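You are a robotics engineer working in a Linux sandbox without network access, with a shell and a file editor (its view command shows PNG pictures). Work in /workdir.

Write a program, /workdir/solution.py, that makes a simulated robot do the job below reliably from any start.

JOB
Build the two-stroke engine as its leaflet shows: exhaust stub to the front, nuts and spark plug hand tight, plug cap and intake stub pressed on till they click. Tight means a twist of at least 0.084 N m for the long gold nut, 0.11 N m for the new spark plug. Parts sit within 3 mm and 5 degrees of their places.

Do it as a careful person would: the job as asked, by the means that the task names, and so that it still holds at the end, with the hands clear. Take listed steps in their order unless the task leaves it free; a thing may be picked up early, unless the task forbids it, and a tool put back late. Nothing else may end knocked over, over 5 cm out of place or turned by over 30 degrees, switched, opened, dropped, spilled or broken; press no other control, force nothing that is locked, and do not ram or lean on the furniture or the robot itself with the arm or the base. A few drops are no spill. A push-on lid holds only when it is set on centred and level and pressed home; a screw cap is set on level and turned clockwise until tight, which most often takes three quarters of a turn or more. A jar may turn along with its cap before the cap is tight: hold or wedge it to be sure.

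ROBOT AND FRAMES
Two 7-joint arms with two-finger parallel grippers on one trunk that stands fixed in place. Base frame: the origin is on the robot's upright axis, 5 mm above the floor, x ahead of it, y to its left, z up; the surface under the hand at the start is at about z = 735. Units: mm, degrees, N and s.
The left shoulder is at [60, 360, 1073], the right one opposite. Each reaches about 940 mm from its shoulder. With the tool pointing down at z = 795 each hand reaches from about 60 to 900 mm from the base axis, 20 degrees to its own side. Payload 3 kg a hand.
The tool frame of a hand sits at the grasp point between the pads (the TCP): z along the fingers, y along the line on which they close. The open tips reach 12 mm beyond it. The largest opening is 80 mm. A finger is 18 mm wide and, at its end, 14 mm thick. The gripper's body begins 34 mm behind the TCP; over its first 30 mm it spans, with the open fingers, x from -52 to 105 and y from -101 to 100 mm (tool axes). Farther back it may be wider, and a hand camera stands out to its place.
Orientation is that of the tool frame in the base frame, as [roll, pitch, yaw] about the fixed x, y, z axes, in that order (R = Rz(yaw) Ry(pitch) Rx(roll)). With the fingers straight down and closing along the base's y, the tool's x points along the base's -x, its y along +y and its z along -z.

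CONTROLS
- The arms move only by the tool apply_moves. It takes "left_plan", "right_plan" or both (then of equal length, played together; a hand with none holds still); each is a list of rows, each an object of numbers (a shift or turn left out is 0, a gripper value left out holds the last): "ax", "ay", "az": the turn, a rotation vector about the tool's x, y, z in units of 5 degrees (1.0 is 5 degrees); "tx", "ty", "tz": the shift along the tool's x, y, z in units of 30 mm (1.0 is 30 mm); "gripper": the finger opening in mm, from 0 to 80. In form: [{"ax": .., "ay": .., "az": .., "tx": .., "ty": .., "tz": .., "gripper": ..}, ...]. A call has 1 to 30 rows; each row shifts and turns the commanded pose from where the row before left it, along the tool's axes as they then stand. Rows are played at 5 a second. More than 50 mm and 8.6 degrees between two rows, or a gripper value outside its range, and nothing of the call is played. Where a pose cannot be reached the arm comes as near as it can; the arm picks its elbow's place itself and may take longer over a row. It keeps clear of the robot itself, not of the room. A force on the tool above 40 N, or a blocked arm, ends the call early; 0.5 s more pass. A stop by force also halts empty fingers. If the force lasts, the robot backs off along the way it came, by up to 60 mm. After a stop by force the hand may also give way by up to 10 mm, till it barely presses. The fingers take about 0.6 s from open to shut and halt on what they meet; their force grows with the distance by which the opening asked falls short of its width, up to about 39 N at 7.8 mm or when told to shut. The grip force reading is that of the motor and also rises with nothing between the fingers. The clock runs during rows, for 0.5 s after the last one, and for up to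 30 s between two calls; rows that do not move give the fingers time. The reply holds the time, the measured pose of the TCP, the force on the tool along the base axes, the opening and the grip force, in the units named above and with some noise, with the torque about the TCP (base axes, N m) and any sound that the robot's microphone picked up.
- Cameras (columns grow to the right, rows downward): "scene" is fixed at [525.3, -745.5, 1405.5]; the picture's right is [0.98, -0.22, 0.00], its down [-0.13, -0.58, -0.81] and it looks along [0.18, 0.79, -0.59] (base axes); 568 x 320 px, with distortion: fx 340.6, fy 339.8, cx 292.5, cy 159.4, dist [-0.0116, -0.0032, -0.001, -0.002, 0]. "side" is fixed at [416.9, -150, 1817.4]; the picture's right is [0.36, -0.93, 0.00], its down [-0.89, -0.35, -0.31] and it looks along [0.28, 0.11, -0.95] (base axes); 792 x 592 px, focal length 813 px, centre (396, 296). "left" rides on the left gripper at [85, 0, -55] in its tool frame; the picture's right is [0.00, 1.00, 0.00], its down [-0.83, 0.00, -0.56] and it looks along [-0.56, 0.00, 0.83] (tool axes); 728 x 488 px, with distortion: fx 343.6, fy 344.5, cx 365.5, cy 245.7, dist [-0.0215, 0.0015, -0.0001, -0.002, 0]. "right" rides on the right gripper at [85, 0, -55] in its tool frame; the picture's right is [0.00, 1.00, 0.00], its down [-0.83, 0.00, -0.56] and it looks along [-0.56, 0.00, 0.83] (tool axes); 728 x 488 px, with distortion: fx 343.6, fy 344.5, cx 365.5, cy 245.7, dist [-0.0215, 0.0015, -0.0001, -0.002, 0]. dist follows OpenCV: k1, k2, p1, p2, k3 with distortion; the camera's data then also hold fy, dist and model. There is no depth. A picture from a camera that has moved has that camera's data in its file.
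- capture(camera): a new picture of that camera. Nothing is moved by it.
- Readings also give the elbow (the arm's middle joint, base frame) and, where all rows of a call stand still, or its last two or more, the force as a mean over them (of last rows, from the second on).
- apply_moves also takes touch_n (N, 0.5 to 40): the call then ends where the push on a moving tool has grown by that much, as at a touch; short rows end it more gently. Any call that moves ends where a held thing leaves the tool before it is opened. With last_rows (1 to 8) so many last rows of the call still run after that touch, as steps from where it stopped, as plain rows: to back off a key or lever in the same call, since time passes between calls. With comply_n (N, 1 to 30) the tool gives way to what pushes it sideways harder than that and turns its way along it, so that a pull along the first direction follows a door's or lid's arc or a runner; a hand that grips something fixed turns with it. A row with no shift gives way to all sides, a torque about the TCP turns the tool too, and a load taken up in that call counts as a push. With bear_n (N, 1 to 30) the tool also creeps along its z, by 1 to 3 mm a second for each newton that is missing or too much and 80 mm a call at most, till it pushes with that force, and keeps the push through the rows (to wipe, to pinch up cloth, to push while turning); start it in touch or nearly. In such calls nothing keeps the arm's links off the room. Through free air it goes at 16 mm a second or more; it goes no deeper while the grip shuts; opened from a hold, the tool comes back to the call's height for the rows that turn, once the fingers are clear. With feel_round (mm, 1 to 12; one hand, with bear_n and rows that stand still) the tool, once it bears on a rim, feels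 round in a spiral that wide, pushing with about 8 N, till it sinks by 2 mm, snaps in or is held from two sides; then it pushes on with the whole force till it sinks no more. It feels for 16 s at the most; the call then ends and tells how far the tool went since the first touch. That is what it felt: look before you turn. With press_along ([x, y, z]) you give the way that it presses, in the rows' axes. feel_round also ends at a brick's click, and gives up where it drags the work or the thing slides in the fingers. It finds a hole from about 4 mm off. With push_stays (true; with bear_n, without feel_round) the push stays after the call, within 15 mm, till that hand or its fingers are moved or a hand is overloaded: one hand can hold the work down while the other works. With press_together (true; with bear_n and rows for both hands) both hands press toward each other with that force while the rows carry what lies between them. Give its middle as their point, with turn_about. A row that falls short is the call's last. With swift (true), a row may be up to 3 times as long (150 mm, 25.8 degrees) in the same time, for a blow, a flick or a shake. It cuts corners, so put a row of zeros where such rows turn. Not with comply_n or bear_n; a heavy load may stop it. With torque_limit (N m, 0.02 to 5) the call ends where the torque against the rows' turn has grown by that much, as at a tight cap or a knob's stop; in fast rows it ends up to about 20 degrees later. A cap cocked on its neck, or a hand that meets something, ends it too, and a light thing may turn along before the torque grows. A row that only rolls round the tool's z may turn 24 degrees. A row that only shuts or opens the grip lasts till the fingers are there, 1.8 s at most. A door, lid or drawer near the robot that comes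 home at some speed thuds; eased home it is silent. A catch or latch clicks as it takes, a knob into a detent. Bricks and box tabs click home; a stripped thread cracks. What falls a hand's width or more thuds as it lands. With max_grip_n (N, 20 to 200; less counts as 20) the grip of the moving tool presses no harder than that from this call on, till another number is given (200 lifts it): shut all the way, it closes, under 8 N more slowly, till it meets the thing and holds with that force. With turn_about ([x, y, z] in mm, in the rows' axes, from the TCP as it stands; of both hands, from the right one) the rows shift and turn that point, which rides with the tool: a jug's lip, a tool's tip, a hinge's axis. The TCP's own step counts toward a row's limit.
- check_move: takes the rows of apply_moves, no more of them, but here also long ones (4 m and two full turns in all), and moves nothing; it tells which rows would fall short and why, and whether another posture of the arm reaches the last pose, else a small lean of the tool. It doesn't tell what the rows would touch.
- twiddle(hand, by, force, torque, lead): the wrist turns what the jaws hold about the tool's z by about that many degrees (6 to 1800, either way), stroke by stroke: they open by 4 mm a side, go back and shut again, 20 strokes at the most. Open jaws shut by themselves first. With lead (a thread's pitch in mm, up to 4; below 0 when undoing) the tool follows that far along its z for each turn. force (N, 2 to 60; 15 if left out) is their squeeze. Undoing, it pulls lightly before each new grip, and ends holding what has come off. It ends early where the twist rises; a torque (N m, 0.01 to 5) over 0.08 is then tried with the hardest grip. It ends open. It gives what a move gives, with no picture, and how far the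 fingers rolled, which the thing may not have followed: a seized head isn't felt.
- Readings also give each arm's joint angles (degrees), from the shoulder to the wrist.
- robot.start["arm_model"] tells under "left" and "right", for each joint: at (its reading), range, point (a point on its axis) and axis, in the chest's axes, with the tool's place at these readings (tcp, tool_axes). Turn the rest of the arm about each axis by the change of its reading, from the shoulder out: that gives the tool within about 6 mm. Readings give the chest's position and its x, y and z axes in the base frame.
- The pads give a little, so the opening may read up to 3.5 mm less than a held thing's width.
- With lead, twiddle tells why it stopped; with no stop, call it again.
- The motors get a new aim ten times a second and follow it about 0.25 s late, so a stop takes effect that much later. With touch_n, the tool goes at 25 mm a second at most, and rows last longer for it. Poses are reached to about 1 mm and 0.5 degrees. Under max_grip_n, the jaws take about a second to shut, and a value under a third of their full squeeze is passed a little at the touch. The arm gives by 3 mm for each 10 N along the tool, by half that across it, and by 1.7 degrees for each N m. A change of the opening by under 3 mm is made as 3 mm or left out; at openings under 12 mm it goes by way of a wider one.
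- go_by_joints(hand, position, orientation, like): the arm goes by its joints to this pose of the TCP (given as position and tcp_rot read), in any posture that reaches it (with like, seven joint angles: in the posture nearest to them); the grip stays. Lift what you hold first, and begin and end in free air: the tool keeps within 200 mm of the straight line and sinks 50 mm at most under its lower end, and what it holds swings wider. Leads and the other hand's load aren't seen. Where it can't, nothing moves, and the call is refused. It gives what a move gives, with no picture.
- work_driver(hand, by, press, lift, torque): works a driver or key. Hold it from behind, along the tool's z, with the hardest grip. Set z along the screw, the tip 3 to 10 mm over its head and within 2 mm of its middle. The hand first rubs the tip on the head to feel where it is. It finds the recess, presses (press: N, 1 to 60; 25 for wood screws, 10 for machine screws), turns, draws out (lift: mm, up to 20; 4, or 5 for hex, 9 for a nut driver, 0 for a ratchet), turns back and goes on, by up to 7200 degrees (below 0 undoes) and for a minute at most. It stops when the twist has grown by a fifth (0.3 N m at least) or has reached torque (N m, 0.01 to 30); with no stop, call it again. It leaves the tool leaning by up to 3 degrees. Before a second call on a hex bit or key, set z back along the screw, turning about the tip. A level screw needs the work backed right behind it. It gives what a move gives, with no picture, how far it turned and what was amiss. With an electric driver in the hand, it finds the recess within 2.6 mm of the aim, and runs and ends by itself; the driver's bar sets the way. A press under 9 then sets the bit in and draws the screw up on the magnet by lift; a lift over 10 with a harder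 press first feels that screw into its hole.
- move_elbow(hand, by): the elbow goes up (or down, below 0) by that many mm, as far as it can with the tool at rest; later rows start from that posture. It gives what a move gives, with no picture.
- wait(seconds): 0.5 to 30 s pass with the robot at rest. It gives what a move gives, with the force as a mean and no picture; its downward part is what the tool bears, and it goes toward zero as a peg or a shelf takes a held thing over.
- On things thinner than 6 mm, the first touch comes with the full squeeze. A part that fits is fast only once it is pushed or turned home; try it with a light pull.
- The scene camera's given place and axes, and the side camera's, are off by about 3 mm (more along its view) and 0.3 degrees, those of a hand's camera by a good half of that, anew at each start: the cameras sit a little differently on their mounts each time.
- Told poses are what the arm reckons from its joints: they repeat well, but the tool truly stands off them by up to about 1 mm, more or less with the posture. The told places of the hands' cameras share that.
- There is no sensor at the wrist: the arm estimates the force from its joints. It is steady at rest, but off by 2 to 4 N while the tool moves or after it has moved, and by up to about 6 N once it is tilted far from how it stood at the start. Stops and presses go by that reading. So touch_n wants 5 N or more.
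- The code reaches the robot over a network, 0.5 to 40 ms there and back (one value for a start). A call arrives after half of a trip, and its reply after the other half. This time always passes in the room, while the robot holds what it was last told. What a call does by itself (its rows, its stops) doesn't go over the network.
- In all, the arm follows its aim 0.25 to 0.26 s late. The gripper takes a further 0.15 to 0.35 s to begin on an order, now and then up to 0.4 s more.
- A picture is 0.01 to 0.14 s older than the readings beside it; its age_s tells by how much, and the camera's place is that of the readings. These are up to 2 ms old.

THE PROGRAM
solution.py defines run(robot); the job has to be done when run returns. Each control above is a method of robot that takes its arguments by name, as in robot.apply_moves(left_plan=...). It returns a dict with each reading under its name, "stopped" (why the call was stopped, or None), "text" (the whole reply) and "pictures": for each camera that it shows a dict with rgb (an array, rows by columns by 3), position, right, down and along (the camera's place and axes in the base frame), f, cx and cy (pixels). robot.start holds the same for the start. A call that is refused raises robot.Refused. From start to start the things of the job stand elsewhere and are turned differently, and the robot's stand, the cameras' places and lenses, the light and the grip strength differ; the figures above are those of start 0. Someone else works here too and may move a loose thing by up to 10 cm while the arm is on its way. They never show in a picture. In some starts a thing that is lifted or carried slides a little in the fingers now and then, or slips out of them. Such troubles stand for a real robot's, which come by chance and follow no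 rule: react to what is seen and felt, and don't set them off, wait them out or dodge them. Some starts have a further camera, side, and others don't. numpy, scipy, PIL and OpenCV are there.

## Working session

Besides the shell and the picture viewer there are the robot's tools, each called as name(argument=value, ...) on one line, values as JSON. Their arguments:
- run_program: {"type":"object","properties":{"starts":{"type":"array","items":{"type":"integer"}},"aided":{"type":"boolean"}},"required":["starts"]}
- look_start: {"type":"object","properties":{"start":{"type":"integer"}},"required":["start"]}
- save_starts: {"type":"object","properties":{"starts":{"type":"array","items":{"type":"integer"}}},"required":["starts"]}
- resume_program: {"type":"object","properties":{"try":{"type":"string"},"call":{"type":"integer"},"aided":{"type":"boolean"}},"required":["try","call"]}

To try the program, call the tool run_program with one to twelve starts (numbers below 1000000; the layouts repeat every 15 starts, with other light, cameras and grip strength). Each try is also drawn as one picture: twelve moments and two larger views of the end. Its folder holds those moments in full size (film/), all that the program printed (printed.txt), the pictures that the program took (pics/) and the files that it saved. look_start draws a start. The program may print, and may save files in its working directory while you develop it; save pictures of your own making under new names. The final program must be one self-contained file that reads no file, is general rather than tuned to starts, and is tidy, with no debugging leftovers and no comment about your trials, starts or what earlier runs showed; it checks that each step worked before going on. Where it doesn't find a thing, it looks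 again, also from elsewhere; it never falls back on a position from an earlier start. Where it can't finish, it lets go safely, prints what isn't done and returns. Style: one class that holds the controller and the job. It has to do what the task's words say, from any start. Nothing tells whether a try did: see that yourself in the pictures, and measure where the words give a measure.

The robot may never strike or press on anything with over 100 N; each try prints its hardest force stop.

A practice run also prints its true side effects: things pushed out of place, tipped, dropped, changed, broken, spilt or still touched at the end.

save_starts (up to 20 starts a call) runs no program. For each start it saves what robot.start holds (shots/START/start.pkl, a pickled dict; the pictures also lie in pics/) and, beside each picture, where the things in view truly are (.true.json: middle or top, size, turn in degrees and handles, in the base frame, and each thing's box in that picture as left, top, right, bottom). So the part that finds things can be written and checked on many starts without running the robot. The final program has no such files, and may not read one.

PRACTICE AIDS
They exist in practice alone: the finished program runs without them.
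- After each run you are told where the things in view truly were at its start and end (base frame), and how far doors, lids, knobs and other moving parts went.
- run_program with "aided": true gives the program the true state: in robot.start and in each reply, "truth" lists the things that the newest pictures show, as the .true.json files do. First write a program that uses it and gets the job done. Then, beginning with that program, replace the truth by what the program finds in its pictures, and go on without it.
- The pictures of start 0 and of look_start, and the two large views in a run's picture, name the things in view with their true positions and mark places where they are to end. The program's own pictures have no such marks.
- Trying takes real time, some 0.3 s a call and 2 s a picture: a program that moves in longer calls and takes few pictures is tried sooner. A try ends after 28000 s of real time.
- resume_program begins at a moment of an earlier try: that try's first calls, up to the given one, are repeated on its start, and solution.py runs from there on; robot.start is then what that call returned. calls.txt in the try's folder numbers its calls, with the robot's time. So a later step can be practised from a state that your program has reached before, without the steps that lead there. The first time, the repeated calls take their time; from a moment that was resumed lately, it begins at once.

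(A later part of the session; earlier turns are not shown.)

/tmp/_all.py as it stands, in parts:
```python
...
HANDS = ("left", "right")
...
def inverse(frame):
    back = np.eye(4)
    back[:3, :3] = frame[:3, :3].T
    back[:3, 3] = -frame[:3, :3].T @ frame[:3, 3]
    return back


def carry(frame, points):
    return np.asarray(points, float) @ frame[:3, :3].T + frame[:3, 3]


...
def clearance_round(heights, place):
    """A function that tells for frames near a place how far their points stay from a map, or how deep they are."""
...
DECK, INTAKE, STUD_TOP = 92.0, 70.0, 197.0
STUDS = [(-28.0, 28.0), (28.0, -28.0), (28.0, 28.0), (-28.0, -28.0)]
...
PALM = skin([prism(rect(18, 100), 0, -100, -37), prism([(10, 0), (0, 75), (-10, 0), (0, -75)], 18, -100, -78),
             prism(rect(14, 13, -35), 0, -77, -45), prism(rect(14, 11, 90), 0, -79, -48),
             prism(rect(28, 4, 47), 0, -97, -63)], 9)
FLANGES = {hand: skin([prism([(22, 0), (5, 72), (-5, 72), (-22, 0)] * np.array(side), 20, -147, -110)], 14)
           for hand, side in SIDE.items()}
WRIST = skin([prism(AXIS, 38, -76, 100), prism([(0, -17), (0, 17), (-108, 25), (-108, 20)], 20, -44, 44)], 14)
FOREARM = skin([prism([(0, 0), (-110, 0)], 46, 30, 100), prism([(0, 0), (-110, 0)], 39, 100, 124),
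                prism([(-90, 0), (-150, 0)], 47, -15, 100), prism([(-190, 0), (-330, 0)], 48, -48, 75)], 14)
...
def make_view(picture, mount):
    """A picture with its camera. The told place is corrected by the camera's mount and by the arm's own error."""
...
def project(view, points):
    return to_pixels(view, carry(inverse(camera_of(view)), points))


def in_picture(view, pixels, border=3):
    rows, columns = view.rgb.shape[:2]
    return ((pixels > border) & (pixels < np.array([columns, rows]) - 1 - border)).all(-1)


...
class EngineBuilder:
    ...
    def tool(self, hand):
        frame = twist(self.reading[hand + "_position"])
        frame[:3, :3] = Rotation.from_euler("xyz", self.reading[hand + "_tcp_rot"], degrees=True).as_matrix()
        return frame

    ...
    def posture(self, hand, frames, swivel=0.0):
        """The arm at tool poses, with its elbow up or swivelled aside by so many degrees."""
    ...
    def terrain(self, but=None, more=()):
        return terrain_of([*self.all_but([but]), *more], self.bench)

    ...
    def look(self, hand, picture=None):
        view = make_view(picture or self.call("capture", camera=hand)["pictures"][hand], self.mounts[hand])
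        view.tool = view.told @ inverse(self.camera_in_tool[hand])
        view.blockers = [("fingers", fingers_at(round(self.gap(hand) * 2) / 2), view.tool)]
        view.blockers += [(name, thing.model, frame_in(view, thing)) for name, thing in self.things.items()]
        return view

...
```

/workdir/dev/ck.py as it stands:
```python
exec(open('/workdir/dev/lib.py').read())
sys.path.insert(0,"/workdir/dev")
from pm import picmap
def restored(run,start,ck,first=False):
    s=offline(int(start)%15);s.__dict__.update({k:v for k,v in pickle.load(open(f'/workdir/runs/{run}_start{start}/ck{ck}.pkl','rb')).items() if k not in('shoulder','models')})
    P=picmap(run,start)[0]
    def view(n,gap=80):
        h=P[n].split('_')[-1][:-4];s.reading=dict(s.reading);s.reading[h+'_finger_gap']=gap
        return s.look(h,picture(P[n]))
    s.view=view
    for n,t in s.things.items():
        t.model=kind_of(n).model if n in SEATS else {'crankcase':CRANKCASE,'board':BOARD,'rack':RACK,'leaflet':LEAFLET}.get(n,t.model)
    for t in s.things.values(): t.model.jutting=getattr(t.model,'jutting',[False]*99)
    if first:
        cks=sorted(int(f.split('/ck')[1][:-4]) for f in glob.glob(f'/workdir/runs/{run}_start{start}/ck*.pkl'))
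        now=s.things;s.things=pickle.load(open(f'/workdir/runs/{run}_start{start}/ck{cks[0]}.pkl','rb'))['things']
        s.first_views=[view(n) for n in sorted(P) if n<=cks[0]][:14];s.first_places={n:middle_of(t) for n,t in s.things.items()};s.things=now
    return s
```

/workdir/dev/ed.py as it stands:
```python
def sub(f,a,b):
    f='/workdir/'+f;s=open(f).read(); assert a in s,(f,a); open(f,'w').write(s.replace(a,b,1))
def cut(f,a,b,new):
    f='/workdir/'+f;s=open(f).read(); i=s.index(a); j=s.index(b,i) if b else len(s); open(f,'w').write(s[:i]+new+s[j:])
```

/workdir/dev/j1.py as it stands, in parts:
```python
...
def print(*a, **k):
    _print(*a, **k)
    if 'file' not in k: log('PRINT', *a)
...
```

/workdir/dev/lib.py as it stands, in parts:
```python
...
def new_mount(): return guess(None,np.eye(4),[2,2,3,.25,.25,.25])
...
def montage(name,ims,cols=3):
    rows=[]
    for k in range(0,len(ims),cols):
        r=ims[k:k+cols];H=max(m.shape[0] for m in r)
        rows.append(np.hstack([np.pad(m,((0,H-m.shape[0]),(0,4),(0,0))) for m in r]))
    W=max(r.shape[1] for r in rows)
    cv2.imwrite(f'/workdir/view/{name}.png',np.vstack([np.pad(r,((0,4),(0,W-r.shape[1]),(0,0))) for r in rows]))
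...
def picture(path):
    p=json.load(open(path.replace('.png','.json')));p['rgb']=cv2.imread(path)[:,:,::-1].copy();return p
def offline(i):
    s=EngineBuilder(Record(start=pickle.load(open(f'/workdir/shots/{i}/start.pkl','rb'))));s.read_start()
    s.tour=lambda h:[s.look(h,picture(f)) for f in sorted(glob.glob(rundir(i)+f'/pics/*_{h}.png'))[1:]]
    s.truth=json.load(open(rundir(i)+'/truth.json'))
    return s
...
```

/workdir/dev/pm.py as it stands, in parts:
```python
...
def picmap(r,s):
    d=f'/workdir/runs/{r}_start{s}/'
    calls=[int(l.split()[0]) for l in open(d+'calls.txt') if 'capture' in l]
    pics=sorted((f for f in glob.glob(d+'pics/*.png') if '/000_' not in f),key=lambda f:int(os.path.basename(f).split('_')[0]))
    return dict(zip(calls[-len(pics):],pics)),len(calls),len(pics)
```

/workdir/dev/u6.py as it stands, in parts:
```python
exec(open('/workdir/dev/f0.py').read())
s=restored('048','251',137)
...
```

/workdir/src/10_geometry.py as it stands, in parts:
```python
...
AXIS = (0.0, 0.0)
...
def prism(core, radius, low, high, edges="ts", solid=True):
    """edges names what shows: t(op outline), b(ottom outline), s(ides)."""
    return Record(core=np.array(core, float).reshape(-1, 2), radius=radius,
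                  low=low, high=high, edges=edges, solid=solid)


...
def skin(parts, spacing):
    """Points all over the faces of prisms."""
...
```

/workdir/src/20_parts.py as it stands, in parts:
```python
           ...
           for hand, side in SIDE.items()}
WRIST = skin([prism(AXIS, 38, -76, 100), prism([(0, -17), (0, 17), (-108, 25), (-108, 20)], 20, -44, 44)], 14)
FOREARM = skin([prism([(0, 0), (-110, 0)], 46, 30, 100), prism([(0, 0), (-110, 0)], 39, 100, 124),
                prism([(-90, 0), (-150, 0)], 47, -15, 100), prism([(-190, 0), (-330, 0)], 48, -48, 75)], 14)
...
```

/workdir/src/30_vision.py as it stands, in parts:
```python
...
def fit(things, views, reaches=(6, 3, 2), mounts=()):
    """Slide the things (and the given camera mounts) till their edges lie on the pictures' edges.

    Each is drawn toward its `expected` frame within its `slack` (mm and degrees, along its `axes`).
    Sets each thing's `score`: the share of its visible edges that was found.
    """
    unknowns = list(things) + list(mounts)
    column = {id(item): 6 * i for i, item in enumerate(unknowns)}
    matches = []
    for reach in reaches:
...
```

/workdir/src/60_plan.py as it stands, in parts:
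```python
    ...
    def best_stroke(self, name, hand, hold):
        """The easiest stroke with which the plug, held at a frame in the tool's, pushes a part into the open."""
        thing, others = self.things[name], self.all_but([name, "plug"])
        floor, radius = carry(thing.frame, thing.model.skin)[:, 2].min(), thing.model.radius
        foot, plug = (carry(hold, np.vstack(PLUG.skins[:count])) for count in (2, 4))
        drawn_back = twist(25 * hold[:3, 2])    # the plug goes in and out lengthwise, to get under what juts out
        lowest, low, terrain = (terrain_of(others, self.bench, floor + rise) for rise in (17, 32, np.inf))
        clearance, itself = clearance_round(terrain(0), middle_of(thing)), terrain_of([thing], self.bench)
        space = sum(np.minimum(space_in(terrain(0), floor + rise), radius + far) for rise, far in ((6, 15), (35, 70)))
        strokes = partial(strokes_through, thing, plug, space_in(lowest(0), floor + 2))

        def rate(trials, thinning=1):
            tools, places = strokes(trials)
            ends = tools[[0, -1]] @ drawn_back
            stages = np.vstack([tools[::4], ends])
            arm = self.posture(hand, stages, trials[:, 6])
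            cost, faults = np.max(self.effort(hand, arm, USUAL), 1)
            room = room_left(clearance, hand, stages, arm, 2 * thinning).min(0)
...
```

View /workdir/view/a.png

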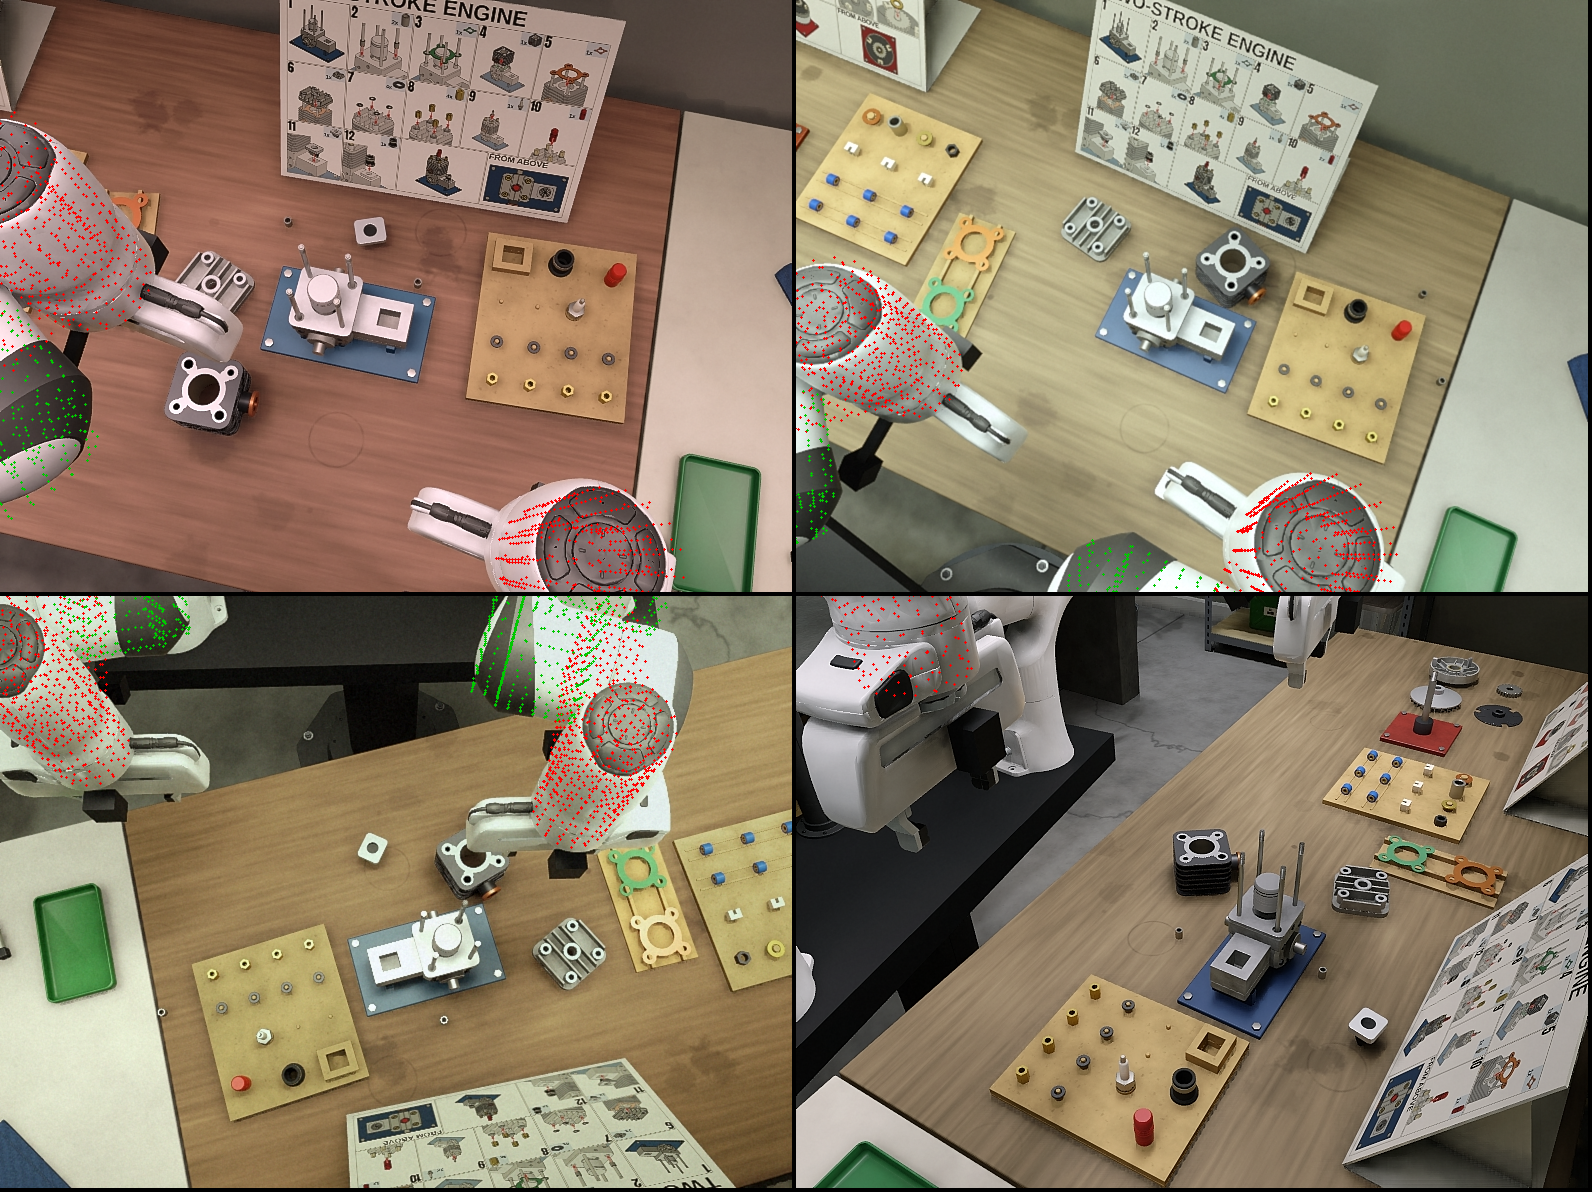

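```bash
cd /workdir && export OMP_NUM_THREADS=1 && grep -B3 "leant" runs/033_start7/log.txt | cut -c1-190 | head; cat > dev/u7.py <<'E'
exec(open('/workdir/dev/f0.py').read())
C={('049','251',137,'right'):[(281,(781.1,-127.8,777.2),-54),(300,(776.9,-126.6,775.3),-49),(316,(775.4,-112.8,778.9),-33),(331,(783.9,-137.3,788.4),-79),(379,(774.7,-112.2,771.0),-26),(391,(785.1,-122.3,776.3),-49),(412,(779.1,-127.2,777.2),-65),(430,(775.7,-111.8,773.2),-26),(441,(776.8,-112.2,771.6),-30)],
('041','230',None,'left'):[(123,(818.8,150.2,820.3),51)],('033','5',None,'left'):[(149,(821.6,144.4,823.4),50)],
('038','206',None,'right'):[(772,(842,-170.8,796),-77),(777,(844.5,-168.2,794.3),-77),(794,(841.4,-170.7,795.4),-78)]}
for (run,st,ck,h),cases in C.items():
  ck=ck or max(k for k in (int(f.split('/ck')[1][:-4]) for f in glob.glob(f'/workdir/runs/{run}_start{st}/ck*.pkl')) if k<cases[0][0])
  s=restored(run,st,ck);P=picmap(run,st)[0];c=s.things['crankcase'].frame
  tips=carry(c,[(*x,STUD_TOP) for x in STUDS]);T=s.terrain()
  for n,p,sw in cases:
    cl=clearance_round(T(0),np.array([*p[:2],s.bench]))
    k=max(x for x in P if x<n);v=s.look(h,picture(P[k]));f=v.tool.copy();z0=f[2,3];f[:3,3]=p
    a=s.posture(h,f,sw)
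    print(run,n,round(z0),[round(float(cl(l,q))-d,1) for l,q,d in ((f,PALM,3),(f,FLANGES[h],7),(a.wrist,WRIST,7),(a.forearm,FOREARM,7))],end=' ')
    A=np.vstack([tips]+[carry(t.frame,t.model.skin) for t in s.things.values()])
    for nm,l,q in (('wrist',a.wrist,WRIST),('fore',a.forearm,FOREARM)):
        t=carry(inverse(l),A);d=KDTree(q).query(t)[0];print(nm,t[d.argmin()].round(),round(d.min(),1),end=' ')
    print()
E
python dev/u7.py; cat > dev/u8.py <<'E'
exec(open('/workdir/dev/f0.py').read())
ims=[]
for i in range(15):
    s=offline(i);st=s.robot.start
    for cam in ('side','scene'):
        if cam not in st['pictures']: continue
        v=make_view(st['pictures'][cam],new_mount())
        for h in HANDS:
            a=s.posture(h,s.tool(h));m=carry(a.wrist,(-60,-10,0));z=carry(inverse(v.told),m)[2]
            if z<100 or not in_picture(v,project(v,carry(a.wrist,(-88,-45,0))),5): continue
            c=project(v,m);k=200/(130*v.focal[0]/z);M=np.array([[k,0,200-k*c[0]],[0,k,200-k*c[1]]]);im=cv2.warpAffine(v.rgb[...,::-1].copy(),M,(400,400),flags=cv2.INTER_CUBIC)
            for l,q,col in ((a.wrist,WRIST,(0,0,255)),(a.forearm,FOREARM,(0,200,0))):
                for p in project(v,carry(l,q)): cv2.circle(im,tuple(np.round(M@[*p,1]).astype(int)),1,col,-1)
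            cv2.putText(im,f'{i} {cam} {h}',(3,14),0,.5,(0,255,255));ims.append((k,im))
print(len(ims));montage('a',[m for k,m in sorted(ims,key=lambda e:e[0])[:8]],4)
E
python dev/u8.py
```

```text
FALLEN dowel 1 from [722.14 147.95 961.36] true [([760.0, 127.0, 741.0], 79.0, 0)] found [759.86 126.71 741.08] [759.86 126.71 733.58] yaw -0.00 tilt 0.00 score 0.83 n 316
PLAN dowel 1 left c1 det0 tilt 0 grip 0 w10.5 yaw 135 turn 18 span 660 open 20 0s
  #86 joints left [ 18.  50.  -0.  78.  -0.  52. -26.] [-0.  0.  1. -0. -1. -0.  0.]
  #91 apply_moves left {'touch_n': 7} p[763.2, 125.6, 757.7] F[-0.9, -0.4, 2.2] gap 20.8/0.1 the left wrist leant on something, up to 31 N
  #92 apply_moves left {'touch_n': 7} p[763.8, 124.4, 757.4] F[-1.1, -0.5, 0.3] gap 20.8/0.0 the left wrist leant on something, up to 46 N | stopped in row 3 (left hand): the arm was blocked
PRINT The dowel: the hand could not get at it.
PLAN dowel 1 left c1 det0 tilt 0 grip 0 w10.5 yaw -150 turn 93 span 660 open 20 0s
  #93 apply_moves left {} p[763.2, 125.4, 828.8] F[-0.7, -0.9, 1.6] gap 20.8/0.1 the left wrist leant on something, up to 19 N
  #95 joints left [18. 48. -0. 78. -0. 53. 49.] [ 0. -0. -0.  0.  0. -0. -0.]
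  #100 apply_moves left {'touch_n': 7} p[762.7, 124.3, 757.7] F[1.7, -1.6, -0.7] gap 20.8/0.0 the left wrist leant on something, up to 28 N
049 281 789 [11.7, 20.0, 8.1, 20.0] wrist [-84. -26.  47.] 15.6 fore [-38. -63. -16.] 34.4 
049 300 790 [11.6, 20.0, 10.2, 20.0] wrist [-83. -27.  46.] 16.7 fore [-34. -62. -17.] 36.4 
049 316 789 [17.8, 20.0, 15.8, 20.0] wrist [-73. -37.  45.] 22.7 fore [-15. -58. -23.] 49.4 
049 331 789 [10.2, 20.0, 15.5, 20.0] wrist [-85. -25.  60.] 21.9 fore [-53. -69. -16.] 31.5 
049 379 789 [14.0, 20.0, 12.0, 20.0] wrist [-98. -25.  47.] 19.3 fore [-47. -69.  -6.] 34.8 
049 391 789 [16.9, 20.0, 12.5, 20.0] wrist [-88. -29.  46.] 20.1 fore [-41. -63. -17.] 33.5 
049 412 789 [12.6, 20.0, 11.9, 20.0] wrist [-78. -31.  46.] 19.7 fore [-39. -60. -23.] 32.7 
049 430 789 [14.8, 20.0, 12.2, 20.0] wrist [-90. -28.  45.] 20.1 fore [-37. -67. -10.] 39.2 
049 441 790 [11.4, 20.0, 12.0, 20.0] wrist [-99. -24.  48.] 19.4 fore [-51. -68.  -6.] 32.7 
041 123 827 [24.0, 20.0, 16.7, 20.0] wrist [-74. -37.  52.] 24.7 fore [  1. -47. -33.] 58.4 
033 149 833 [24.0, 20.0, 20.0, 20.0] wrist [-77. -42.  51.] 28.8 fore [ -4. -49. -36.] 56.3 
038 772 842 [2.3, 20.0, 7.1, 12.7] wrist [-128.   -8.   49.] 15.5 fore [-47. -39. -31.] 20.6 
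038 777 796 [4.8, 20.0, 8.9, 10.8] wrist [-124.  -12.   52.] 17.3 fore [-52. -39. -31.] 18.5 
038 794 840 [2.3, 20.0, 7.0, 10.1] wrist [-122.   -9.   54.] 16.1 fore [-50. -40. -29.] 17.2 
20
```

View /workdir/view/a.png

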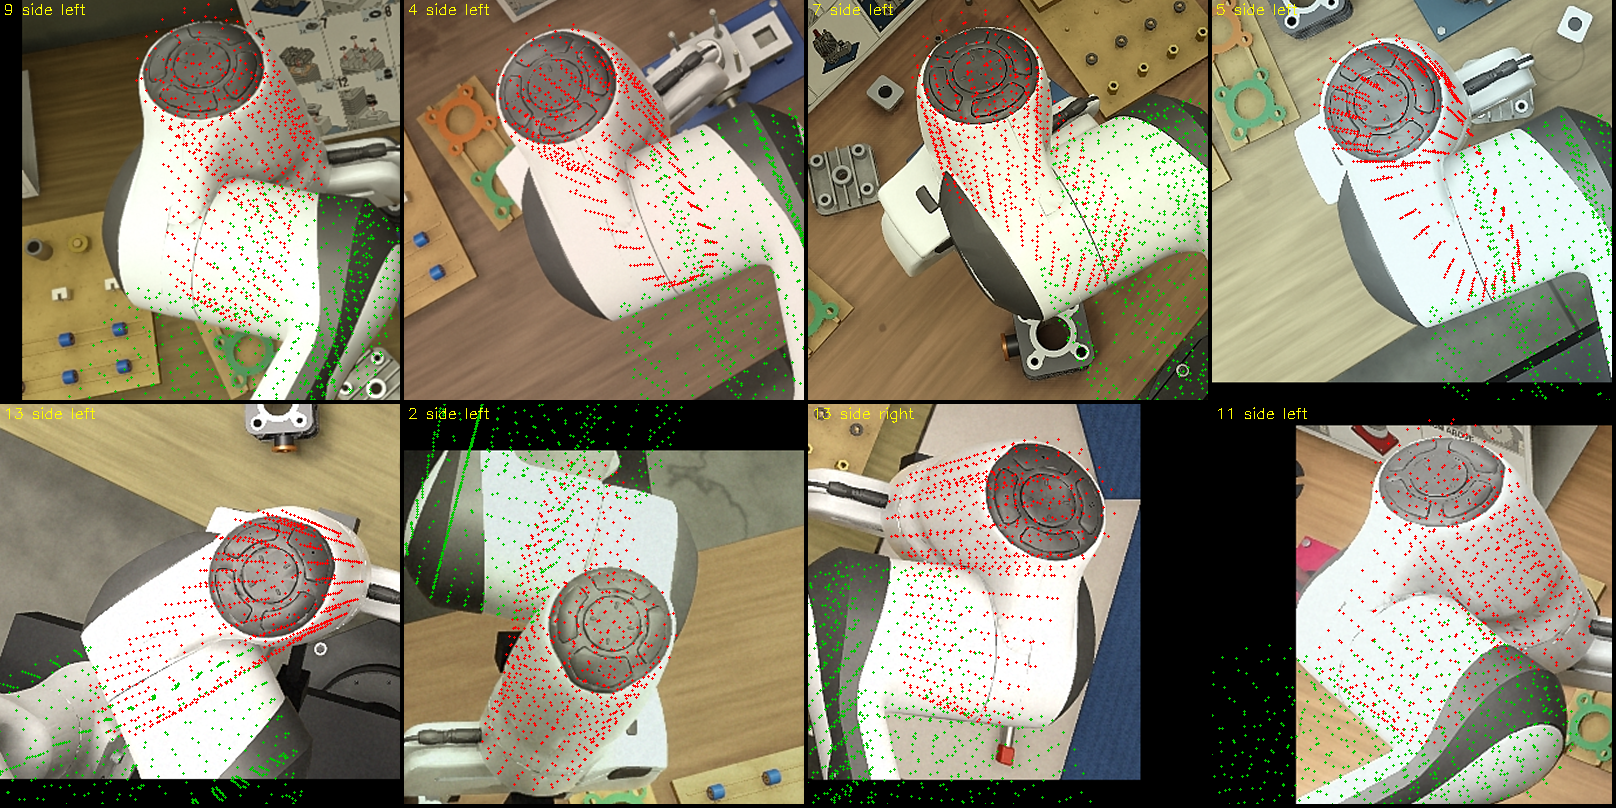

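```bash
cd /workdir && cat dev/p4.py; cat dev/p5.py; cat dev/p3.py; cat dev/u3.py; cat dev/u2.py; sed -n '/^def prism/,/^def hole/p;/^def skin/,/^def /p' src/10_geometry.py
```

```text
src=open('/workdir/dev/p2.py').read();exec(src[:src.index('class F')])
from multiprocessing import Pool
def job(a):
    dz,seed,gone=a;s=offline(10);s.things,s.mounts,s.bench=pickle.load(open(f'/workdir/dev/world10.pkl','rb'));n=s.cur='dowel 2'
    for h in HANDS: s.shoulder[h]=s.shoulder[h]-[0,0,dz]
    for o in gone: s.things.pop(o)
    s.chance=np.random.default_rng(seed)
    W=sorted(s.cramped_ways(n,s.things[n].frame,s.terrain(n)),key=lambda w:w.cost)
    return f'{dz} {seed} {len(gone)} '+(desc(s,W[0]) if W else 'NONE')
with Pool(2) as p: print('\n'.join(p.map(job,[(dz,sd,g) for g in (['reed','dowel 1'],) for dz,sd in ((0,1),(-10,2),(-20,3),(-20,4),(0,0),(5,5),(-10,6),(-5,7))])))
src=open('/workdir/dev/p2.py').read();exec(src[:src.index('class F')])
from multiprocessing import Pool
def job(a):
    i,dz,seed=a;s=offline(i);s.things,s.mounts,s.bench=pickle.load(open(f'/workdir/dev/world{i}.pkl','rb'));n=s.cur='reed';s.things[n].model=REED
    for h in HANDS: s.shoulder[h]=s.shoulder[h]-[0,0,dz]
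    s.chance=np.random.default_rng(seed);t=time.time()
    W=sorted(s.cramped_ways(n,s.things[n].frame,s.terrain(n)),key=lambda w:w.cost)
    return f'{a} {time.time()-t:.0f}s\n'+'\n'.join('   '+desc(s,w)+str([carry(inverse(w.grip.taking),p).round() for p in ((18.5,15.5,29),(18.5,-15.5,29),(0,0,29))]) for w in W[:3])
with Pool(2) as p: print('\n'.join(p.map(job,eval(sys.argv[1]))))
src=open('/workdir/dev/p2.py').read();exec(src[:src.index('class F')])
import inspect
for a in sys.argv[1:]:
    i,n=a.split(':');i=int(i);n=n.replace('_',' ')
    s=offline(i);s.things,s.mounts,s.bench=pickle.load(open(f'/workdir/dev/world{i}.pkl','rb'));s.cur=n
    if n not in s.things: s.register(n,guess(DOWEL,pose(568,37,s.bench+5.3,113)@twist(turn=(90,0,0))@pose(z=-7.5),[1]*6))
    print([(o,carry(inverse(t.frame),carry(s.things[n].frame,[(0,0,0),(0,0,15)])).round().tolist()) for o,t in s.things.items() if norm(t.frame[:3,3]-s.things[n].frame[:3,3])<180])
    for o in SEATS:
        if o!=n: s.things.pop(o,None)
    t=time.time();code=inspect.getsource(EngineBuilder.cramped_ways).replace('if way.cost < NO_WAY','');import textwrap;exec(textwrap.dedent(code))
    W=sorted(cramped_ways(s,n,s.things[n].frame,s.terrain(n)),key=lambda w:w.cost);print(a,'%.0fs'%(time.time()-t))
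    for w in W[:3]: print('   ',desc(s,w))
sys_argv=__import__('sys').argv
exec(open('/workdir/dev/u2.py').read())
C=cases()+[('045','251',95,'dowel 1',np.array([697.78,-131.75,757.65]),0,0,1,''),('045','251',95,'dowel 1',carry(pose(680.18,-177.44,749.83,-104),(-38.3,-13.5,7.8)),0,0,1,'')]
_st=strokes_through
def strokes_through(*a):
    global LAST;LAST=_st(*a);return LAST
for i in map(int,sys.argv[1:]):
    run,st,ck,n,p,yaw,tilt,sc,how=C[i];s=restored(run,st,ck);s.shunned=[];c=s.things['crankcase'].frame;part=kind_of(n)
    R=np.vstack([turns(6)@r[0] for r in part.rests]);f=min(R,key=lambda f:abs(tilt_of(f)-tilt)*5+abs(wrap(yaw_of(f)-yaw))).copy();f[:3,3]=p
    s.register(n,guess(part.model,f,np.ones(6)))
    print(i,run,st,n,carry(inverse(c),middle_of(s.things[n])))
    for hold in [inverse(STICK_GRIPS[0].frame)]*('plug' not in s.fitted):
        for h in HANDS:
            t0=time.time();r=s.best_stroke(n,h,hold);T=inverse(c)@r.poses[1:3];k=np.eye(4) if hold is None else hold
            print('   ','fingers' if hold is None else 'plug',h,f'c{r.cost:.1f} sw{r.swivel:.0f}',(T[0]@k)[:3,3].round(),(T[-1]@k)[:2,3].round(),'z',T[0,:3,2],'part',carry(inverse(c),LAST[1][:,0])[:,:2].round().tolist(),f'{time.time()-t0:.0f}s',flush=True)
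# the logged cases in which no (good) way was found -> CASES
exec(open('/workdir/dev/f0.py').read())
def cases():
    out=[]
    for f in sorted(glob.glob('/workdir/runs/03[0-9]*/log.txt')+glob.glob('/workdir/runs/04*/log.txt')):
        run,st=re.search(r'runs/(\d+)_start(\d+)',f).groups();ck=None;last={};seen=set();pend=[]
        for l in open(f):
            if m:=re.match(r'CHECKPOINT .* call (\d+)',l): ck=int(m[1])
            if m:=re.match(r' spot #\d+ (.*?) \[(.*?)\] yaw (\S+) tilt (\S+) score (\S+)',l): last[m[1]]=(np.array(m[2].split(),float),float(m[3]),float(m[4]),float(m[5]))
            if (m:=re.match(r'PLAN (.*?) (None|(left|right) c[4-9]\d )',l)) and m[1] in last and (k:=(m[1],*np.round(last[m[1]][0]/8))) not in seen:
                seen.add(k);out.append((run,st,ck,m[1],*last[m[1]],m[2]))
    return out
if __name__=='__main__' and len(sys.argv)<2:
  for i,(run,st,ck,n,p,yaw,tilt,sc,how) in enumerate(cases()):
    T=pickle.load(open(f'/workdir/runs/{run}_start{st}/ck{ck}.pkl','rb'));c=T['things']['crankcase'].frame
    print(i,run,st,ck,n,carry(inverse(c),p),f'yaw {wrap(yaw-yaw_of(c)):.0f} tilt {tilt:.0f} sc {sc}',how,'fitted',len(T['fitted']))
def prism(core, radius, low, high, edges="ts", solid=True):
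    """edges names what shows: t(op outline), b(ottom outline), s(ides)."""
    return Record(core=np.array(core, float).reshape(-1, 2), radius=radius,
                  low=low, high=high, edges=edges, solid=solid)


def hole(core, radius, height):
def skin(parts, spacing):
    """Points all over the faces of prisms."""
    points = []
    for part in parts:
        rim = np.vstack([outline(part, spacing)[0]] + [part.core] * (part.radius == 0))
        grid = rim.min(0) + list(product(*(size * spread(size, spacing) for size in np.ptp(rim, axis=0))))
        sides = faces(part)[:-2]
        inside = grid[(grid @ sides[:, :2].T < sides[:, 3]).all(1)]
        layers = [(rim, z) for z in np.linspace(part.low, part.high, 2 + int((part.high - part.low) / spacing))]
        layers += [(inside, part.low), (inside, part.high)]
        points += [np.c_[layer, np.full(len(layer), z)] for layer, z in layers]
    return np.vstack(points)


def shape(parts, step):
```

```bash
cd /workdir && export OMP_NUM_THREADS=1 && cat dev/p2.py; sed -n '/^def outline/,/^def /p;/^def faces/,/^def /p' src/10_geometry.py; python - <<'E'
exec(open('dev/ed.py').read())
sub('src/20_parts.py','WRIST = skin([prism(AXIS, 38, -76, 100), prism([(0, -17), (0, 17), (-108, 25), (-108, 20)], 20, -44, 44)], 14)',
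'''WRIST = skin([prism(AXIS, 38, -76, 100),
              prism([(0, -17), (0, 17), (-108, 25), (-108, -8), (-68, -20)], 20, -44, 44)], 14)''')
E
time python dev/p4.py
```

```text
exec(open('/workdir/dev/lib.py').read())
def desc(s,w):
    f=w.like@w.tool;a=s.posture(w.hand,f,w.swivel);T=s.terrain(s.cur)
    m=[max([m for m in range(14) if s.overlaps(T,w.hand,f,[w.grip.opening],(1,m,m),w.swivel)[k]<0.01],default=-1) for k in (1,2)]
    d=inverse(w.grip.frame)@w.grip.taking
    return f'{w.hand[0].upper()} c{w.cost:.0f} tilt{180-tilt_of(f):.0f} m{m} turn{a.turn:.0f} swivel{w.swivel:.0f} q5={a.roll:.0f} bend{a.bend:.0f} span{a.span:.0f} w{w.grip.width} open{w.grip.opening:.0f} roll{np.degrees(f[2,1]):.0f} bite{bite_of(carry(inverse(w.tool),w.grip.zone)):.1f}'
class F(EngineBuilder):
    def take(s,n,w):
        s.cur=n;s.w=w
        if w.cost>6: s.out+=f'\n    {n} {desc(s,w)} {time.time()-s.t0:.0f}s'
    def put(s,g):
        b=s.best_setting(s.terrain(s.cur),s.w.hand,g,s.w.grip.frame,s.w.grip.width)
        s.things[s.cur].frame=b.frame
        if not g.base: s.out+=f' {s.cur}->bench tilt {tilt_of(b.frame):.0f}'
        return True
    def confirm(s,n): return 0
    def work_in(s,n): pass
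    def screw_down(s,n):
        s.things[n].frame=raised(s.things[n].frame,-6)
        if not s.plan(n,s.things[n].frame,grips=kind_of(n).grips[:1]): s.out+=f' [{n} NO SCREW]'
    def persist(s,step,n,tries=1):
        try: step(n)
        except Setback as e: s.out+=f'\n    [{n} {e}]';s.things[n].frame=s.seat_of(n).frames[0]
for i in map(int,sys.argv[1:]):
    s=offline(i);s.__class__=F;s.things,s.mounts,s.bench=pickle.load(open(f'/workdir/dev/world{i}.pkl','rb'));s.t0=time.time();s.out=f'{i}:'
    if 'dowel 2' not in s.things: s.register('dowel 2',guess(DOWEL,pose(568,37,s.bench+5.3,113)@twist(turn=(90,0,0))@pose(z=-7.5),[1]*6))
    
    for n,t in s.things.items(): t.model=kind_of(n).model if n in SEATS else CRANKCASE if n=='crankcase' else FIXTURES[n][0]
    s.clear_the_engine()
    for n in SEATS: s.install(n)
    print(s.out,f'| {time.time()-s.t0:.0f}s',flush=True)
def outline(part, step):
    """Points round a prism, with their outward normals."""
    points, angles = [], []
    for i, (first, sweep) in enumerate(corner_arcs(part.core)):
        corner, following = part.core[i], part.core[(i + 1) % len(part.core)]
        if part.radius > 0:
            shares = spread(part.radius * sweep, step, int(sweep * 2.6))
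            points.append(np.tile(corner, (len(shares), 1)))
            angles.append(first + sweep * shares)
        if len(part.core) > 1:
            shares = spread(norm(following - corner), step)
            points.append(corner + shares[:, None] * (following - corner))
            angles.append(np.full(len(shares), first + sweep))
    angles = np.concatenate(angles)
    normals = np.c_[np.cos(angles), np.sin(angles)]
    return np.vstack(points) + part.radius * normals, normals


def faces(part):
def faces(part):
    """The planes (normal, offset) that bound a prism, its round sides cut into facets."""
    angles = np.concatenate([first + sweep * np.linspace(0, 1, 2 + int(sweep * 2 * (part.radius > 0)))[1:]
                             for first, sweep in corner_arcs(part.core)])
    normals = np.c_[np.cos(angles), np.sin(angles)]
    offsets = (normals @ part.core.T).max(1) + 0.97 * part.radius
    return np.vstack([np.c_[normals, np.zeros(len(normals)), offsets],
                      [0, 0, 1, part.high], [0, 0, -1, -part.low]])


def skin(parts, spacing):
0 1 2 L c40 tilt34 m[3, 1] turn-113 swivel-61 q5=81 bend31 span703 w10.5 open80 roll1 bite0.9
-10 2 2 L c41 tilt34 m[3, 0] turn-113 swivel-64 q5=84 bend32 span705 w10.5 open80 roll1 bite0.9
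-20 3 2 L c43 tilt34 m[3, 1] turn-113 swivel-69 q5=88 bend33 span706 w10.5 open80 roll2 bite0.9
-20 4 2 NONE
0 0 2 L c39 tilt33 m[3, 0] turn-114 swivel-57 q5=77 bend31 span702 w10.5 open80 roll1 bite0.9
5 5 2 L c40 tilt35 m[2, 0] turn-115 swivel-55 q5=74 bend29 span701 w10.5 open80 roll2 bite0.9
-10 6 2 L c42 tilt34 m[7, 1] turn-110 swivel-58 q5=78 bend31 span704 w10.5 open80 roll3 bite0.9
-5 7 2 L c41 tilt35 m[3, 1] turn-114 swivel-64 q5=83 bend31 span704 w10.5 open80 roll2 bite0.9
real	1m39.229s
user	3m10.234s
sys	0m0.805s
```

```bash
cd /workdir && export OMP_NUM_THREADS=1 && python dev/u7.py | cut -c1-40; (python dev/p2.py 0 2 4 6 8 10 12 14 > /tmp/pa.txt 2>&1 & python dev/p2.py 1 3 5 7 9 11 13 > /tmp/pb.txt 2>&1; wait); cat /tmp/pa.txt /tmp/pb.txt | cut -c1-170
```

```text
049 281 789 [11.7, 20.0, -2.9, 20.0] wri
049 300 790 [11.6, 20.0, -5.8, 20.0] wri
049 316 789 [17.8, 20.0, -7.4, 20.0] wri
049 331 789 [10.2, 20.0, 9.6, 20.0] wris
049 379 789 [14.0, 20.0, -2.1, 20.0] wri
049 391 789 [16.9, 20.0, -4.0, 20.0] wri
049 412 789 [12.6, 20.0, -5.2, 20.0] wri
049 430 789 [14.8, 20.0, -5.4, 20.0] wri
049 441 790 [11.4, 20.0, -0.9, 20.0] wri
041 123 827 [24.0, 20.0, 0.7, 20.0] wris
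033 149 833 [24.0, 20.0, 0.9, 20.0] wris
038 772 842 [2.3, 20.0, -12.4, 12.7] wri
038 777 796 [4.8, 20.0, -11.0, 10.8] wri
038 794 840 [2.3, 20.0, -11.8, 10.1] wri
0:
    reed L c26 tilt29 m[7, 4] turn87 swivel-14 q5=16 bend61 span717 w42 open54 roll-20 bite1.0 66s reed->bench tilt 0
    dowel 2 R c17 tilt10 m[12, 8] turn72 swivel18 q5=12 bend73 span717 w10.5 open21 roll3 bite0.6 101s dowel 2->bench tilt 0 | 108s
2:
    dowel 1 L c18 tilt37 m[9, 13] turn104 swivel-33 q5=3 bend74 span717 w10.5 open21 roll-7 bite0.6 32s dowel 1->bench tilt 0 | 39s
4: | 8s
6: | 8s
8: | 8s
10:
    reed R c17 tilt35 m[13, 11] turn97 swivel39 q5=55 bend26 span710 w36 open52 roll-13 bite1.0 41s reed->bench tilt 0
    dowel 1 L c13 tilt45 m[11, 13] turn111 swivel0 q5=48 bend71 span714 w10.5 open20 roll-0 bite1.1 42s
    dowel 2 L c48 tilt34 m[3, 0] turn-113 swivel-67 q5=87 bend34 span703 w10.5 open80 roll1 bite1.0 93s dowel 2->bench tilt 0 | 100s
12:
    reed L c11 tilt24 m[13, 13] turn67 swivel0 q5=10 bend81 span697 w36 open48 roll0 bite1.0 2s reed->bench tilt 0 | 10s
14:
    dowel 2 L c27 tilt3 m[7, 13] turn-119 swivel23 q5=40 bend32 span534 w10.5 open31 roll-0 bite1.1 105s dowel 2->bench tilt 90
    dowel 2 R c11 tilt45 m[13, 13] turn-38 swivel0 q5=9 bend79 span575 w10.5 open20 roll0 bite0.5 107s | 114s
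1:
    cap R c9 tilt12 m[13, 13] turn-51 swivel0 q5=2 bend40 span681 w20.6 open33 roll-0 bite1.5 50s cap->bench tilt 0
    dowel 2 R c24 tilt39 m[5, 13] turn123 swivel-6 q5=0 bend18 span717 w10.5 open21 roll-2 bite0.5 74s dowel 2->bench tilt 0 | 81s
3:
    reed R c13 tilt30 m[13, 11] turn70 swivel5 q5=45 bend22 span660 w42 open57 roll-3 bite1.0 46s reed->bench tilt 0
    dowel 1 R c19 tilt27 m[10, 8] turn90 swivel4 q5=22 bend76 span717 w10.5 open21 roll-8 bite0.5 79s dowel 1->bench tilt 0
    copper L c12 tilt35 m[13, 13] turn-138 swivel0 q5=2 bend15 span698 w64 open76 roll0 bite1.0 82s | 87s
5:
    dowel 1 L c15 tilt17 m[3, 6] turn77 swivel0 q5=19 bend64 span710 w10.5 open20 roll-12 bite0.6 2s
    dowel 2 L c10 tilt12 m[2, 8] turn69 swivel0 q5=6 bend75 span714 w10.5 open20 roll0 bite1.0 3s
    reed R c8 tilt0 m[13, 13] turn-52 swivel0 q5=0 bend36 span571 w42 open54 roll0 bite0.9 9s reed->bench tilt 0
    reed R c6 tilt45 m[13, 13] turn6 swivel0 q5=57 bend58 span625 w36 open48 roll0 bite1.0 10s | 10s
7:
    reed L c11 tilt24 m[13, 13] turn63 swivel0 q5=9 bend81 span698 w36 open48 roll-0 bite1.0 8s reed->bench tilt 0 | 9s
9:
    reed L c8 tilt12 m[13, 13] turn78 swivel0 q5=13 bend19 span532 w42 open54 roll-0 bite0.9 8s reed->bench tilt 0 | 9s
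11:
    dowel 1 R c41 tilt23 m[3, 10] turn16 swivel-34 q5=17 bend69 span682 w10.5 open63 roll1 bite0.7 69s dowel 1->bench tilt 0
    dowel 2 R c22 tilt17 m[7, 3] turn-96 swivel38 q5=23 bend72 span717 w10.5 open30 roll7 bite0.9 121s dowel 2->bench tilt 0 | 128s
13: | 9s
```

```bash
cd /workdir && export OMP_NUM_THREADS=1 && python - <<'E'
exec(open('dev/ed.py').read())
sub('src/60_plan.py',"""        strokes = partial(strokes_through""","""        space -= 0.3 * np.arange(len(space))[:, None]      # a place nearer to the robot is easier to get at
        strokes = partial(strokes_through""")
sub('dev/u3.py',"(-38.3,-13.5,7.8)),0,0,1,'')]","(-38.3,-13.5,7.8)),0,0,1,''),('045','251',95,'dowel 1',np.array([776.5,-146.7,755.2]),-161,90,1,'')]")
E
python dev/u2.py | tail -12 | cut -c1-130; (python dev/u3.py -3 -2 > /tmp/pa.txt 2>&1 & python dev/u3.py -1 26 > /tmp/pb.txt 2>&1; wait); cat /tmp/pa.txt /tmp/pb.txt
```

```text
26 037 212 451 nut 1 [ 18.25 -50.49   8.87] yaw -169 tilt 0 sc 0.88 None fitted 10
27 038 206 745 reed [-47.75 143.23   3.06] yaw 143 tilt 56 sc 0.96 None fitted 16
28 039 220 172 dowel 2 [ 28.17 144.3    0.04] yaw 78 tilt 0 sc 0.74 left c42  fitted 1
29 039 228 120 dowel 2 [-7.93 87.05  0.05] yaw 98 tilt 0 sc 0.79 None fitted 1
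30 041 234 433 nut 1 [ 36.49 -94.77   6.51] yaw 57 tilt 90 sc 0.92 right c40  fitted 10
31 041 235 141 dowel 2 [ 28.1  144.15  -0.03] yaw 78 tilt 0 sc 0.75 left c49  fitted 1
32 041 236 128 dowel 2 [-48.89  20.24   7.75] yaw 104 tilt 0 sc 0.83 right c43  fitted 1
33 042 240 1014 reed [ 88.79  -5.21 103.36] yaw 179 tilt 180 sc 0.85 None fitted 16
34 042 241 113 dowel 2 [355.8  209.31   0.08] yaw 87 tilt 0 sc 0.85 right c40  fitted 1
35 042 243 148 dowel 1 [-8.19 86.92  0.02] yaw 98 tilt 0 sc 0.78 None fitted 0
36 048 251 265 dowel 1 [-142.37   60.75    5.31] yaw 143 tilt 79 sc 0.77 None fitted 0
37 049 251 137 dowel 1 [-51.6   86.69   5.3 ] yaw 4 tilt 90 sc 0.64 right c42  fitted 0
-3 045 251 dowel 1 [-48.59   6.05  15.32]
    plug left c12.3 sw-18 [-43.  34.  14.] [-45. -27.] z [ 0.66  0.16 -0.73] part [[-38.0, -46.0], [-38.0, -46.0]] 22s
    plug right c13.1 sw-28 [-43. -17.  16.] [-41.  55.] z [ 0.71  0.53 -0.47] part [[-75.0, 38.0], [-73.0, 40.0]] 21s
-2 045 251 dowel 1 [-38.3  -13.48  15.3 ]
    plug left c4.7 sw-12 [-44.  14.  15.] [-36. -59.] z [ 0.8   0.17 -0.57] part [[-27.0, -58.0], [-27.0, -58.0]] 20s
    plug right c10.3 sw-15 [-45.  14.  15.] [-41. -37.] z [ 0.74  0.19 -0.65] part [[-36.0, -48.0], [-36.0, -48.0]] 21s
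-1 045 251 dowel 1 [-49.12  79.68   5.38]
    plug left c14.5 sw-38 [-19.  98.   6.] [-80.  74.] z [ 0.66  0.3  -0.69] part [[-107.0, 65.0], [-107.0, 64.0]] 19s
    plug right c7.0 sw-7 [-21.  92.   2.] [-102.   62.] z [-0.03 -0.16 -0.99] part [[-117.0, 57.0], [-117.0, 58.0]] 20s
26 037 212 nut 1 [ 18.25 -50.49  17.87]
    plug left c1.6 sw9 [ 44. -39.  16.] [-58. -68.] z [-0.49  0.62 -0.61] part [[-70.0, -74.0], [-69.0, -78.0]] 20s
    plug right c14.8 sw-38 [ -9. -45.  17.] [ 80. -48.] z [ 0.33  0.77 -0.54] part [[93.0, -55.0], [94.0, -51.0]] 20s
```

```bash
cd /workdir && cat dev/opt.py && grep -n "nearer to the robot" src/60_plan.py && grep -n "(-68, -20)" src/20_parts.py && echo "RESUME='/workdir/runs/045_start251/ck95.pkl';UPTO=2;ONLY=None;FIRST='/workdir/runs/045_start251/first.pkl'" > dev/opt.py; dev/mk.sh dev/devmix.py dev/opt.py dev/j1.py
```

```text
RESUME='/workdir/runs/048_start251/ck137.pkl';UPTO=2;ONLY=None;FIRST='/workdir/runs/045_start251/first.pkl'
120:        space -= 0.3 * np.arange(len(space))[:, None]      # a place nearer to the robot is easier to get at
90:              prism([(0, -17), (0, 17), (-108, 25), (-108, -8), (-68, -20)], 20, -44, 44)], 14)
2254 solution.py
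```

resume_program(try="045_start251", call=95)

```text
start 251: the program ran to its end; ended at 1038 s after 347 calls; force stops 0; side effects: none; picture: runs/050_start251/film.png
truly, at the start (base frame, mm): green base gasket middle [737.0, 140.0, 767.0], turned -102.0 degrees; copper head gasket middle [845.0, 117.0, 767.0], turned -102.0 degrees; finned cylinder barrel middle [509.0, -202.0, 781.0], turned -42.0 degrees; small finned head middle [796.0, -7.0, 763.0], turned 93.0 degrees; hollow dowel middle [827.0, -193.0, 757.0], turned -73.0 degrees; hollow dowel middle [712.0, -135.0, 765.0], turned 88.0 degrees; thick black washer middle [558.0, -369.0, 774.0], turned -100.0 degrees; thick black washer middle [550.0, -419.0, 774.0], turned -100.0 degrees; thick black washer middle [541.0, -468.0, 774.0], turned -100.0 degrees; thick black washer middle [532.0, -517.0, 774.0], turned -100.0 degrees; reed valve middle [772.0, -463.0, 766.0], turned -90.0 degrees; long gold nut middle [507.0, -360.0, 773.0], turned -100.0 degrees; long gold nut middle [499.0, -410.0, 773.0], turned -100.0 degrees; long gold nut middle [490.0, -459.0, 773.0], turned -100.0 degrees; long gold nut middle [481.0, -508.0, 773.0], turned -100.0 degrees; new spark plug middle [600.0, -478.0, 789.0], turned -100.0 degrees
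truly, at the end (base frame, mm): green base gasket middle [737.0, 140.0, 767.0], turned -102.0 degrees; copper head gasket middle [845.0, 117.0, 767.0], turned -102.0 degrees; finned cylinder barrel middle [509.0, -202.0, 781.0], turned -42.0 degrees; small finned head middle [796.0, -7.0, 763.0], turned 93.0 degrees; hollow dowel middle [660.0, -144.0, 844.0], turned -7.0 degrees; hollow dowel middle [701.0, -211.0, 846.0], turned -35.0 degrees; thick black washer middle [558.0, -369.0, 774.0], turned -100.0 degrees; thick black washer middle [550.0, -419.0, 774.0], turned -100.0 degrees; thick black washer middle [541.0, -468.0, 774.0], turned -100.0 degrees; thick black washer middle [532.0, -517.0, 774.0], turned -100.0 degrees; reed valve middle [772.0, -463.0, 766.0], turned -90.0 degrees; long gold nut middle [507.0, -360.0, 773.0], turned -100.0 degrees; long gold nut middle [499.0, -410.0, 773.0], turned -100.0 degrees; long gold nut middle [490.0, -459.0, 773.0], turned -100.0 degrees; long gold nut middle [481.0, -508.0, 773.0], turned -100.0 degrees; new spark plug middle [600.0, -478.0, 789.0], turned -104.0 degrees
The dowel: it had to be pushed out of a tight place.
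fitted 2
```

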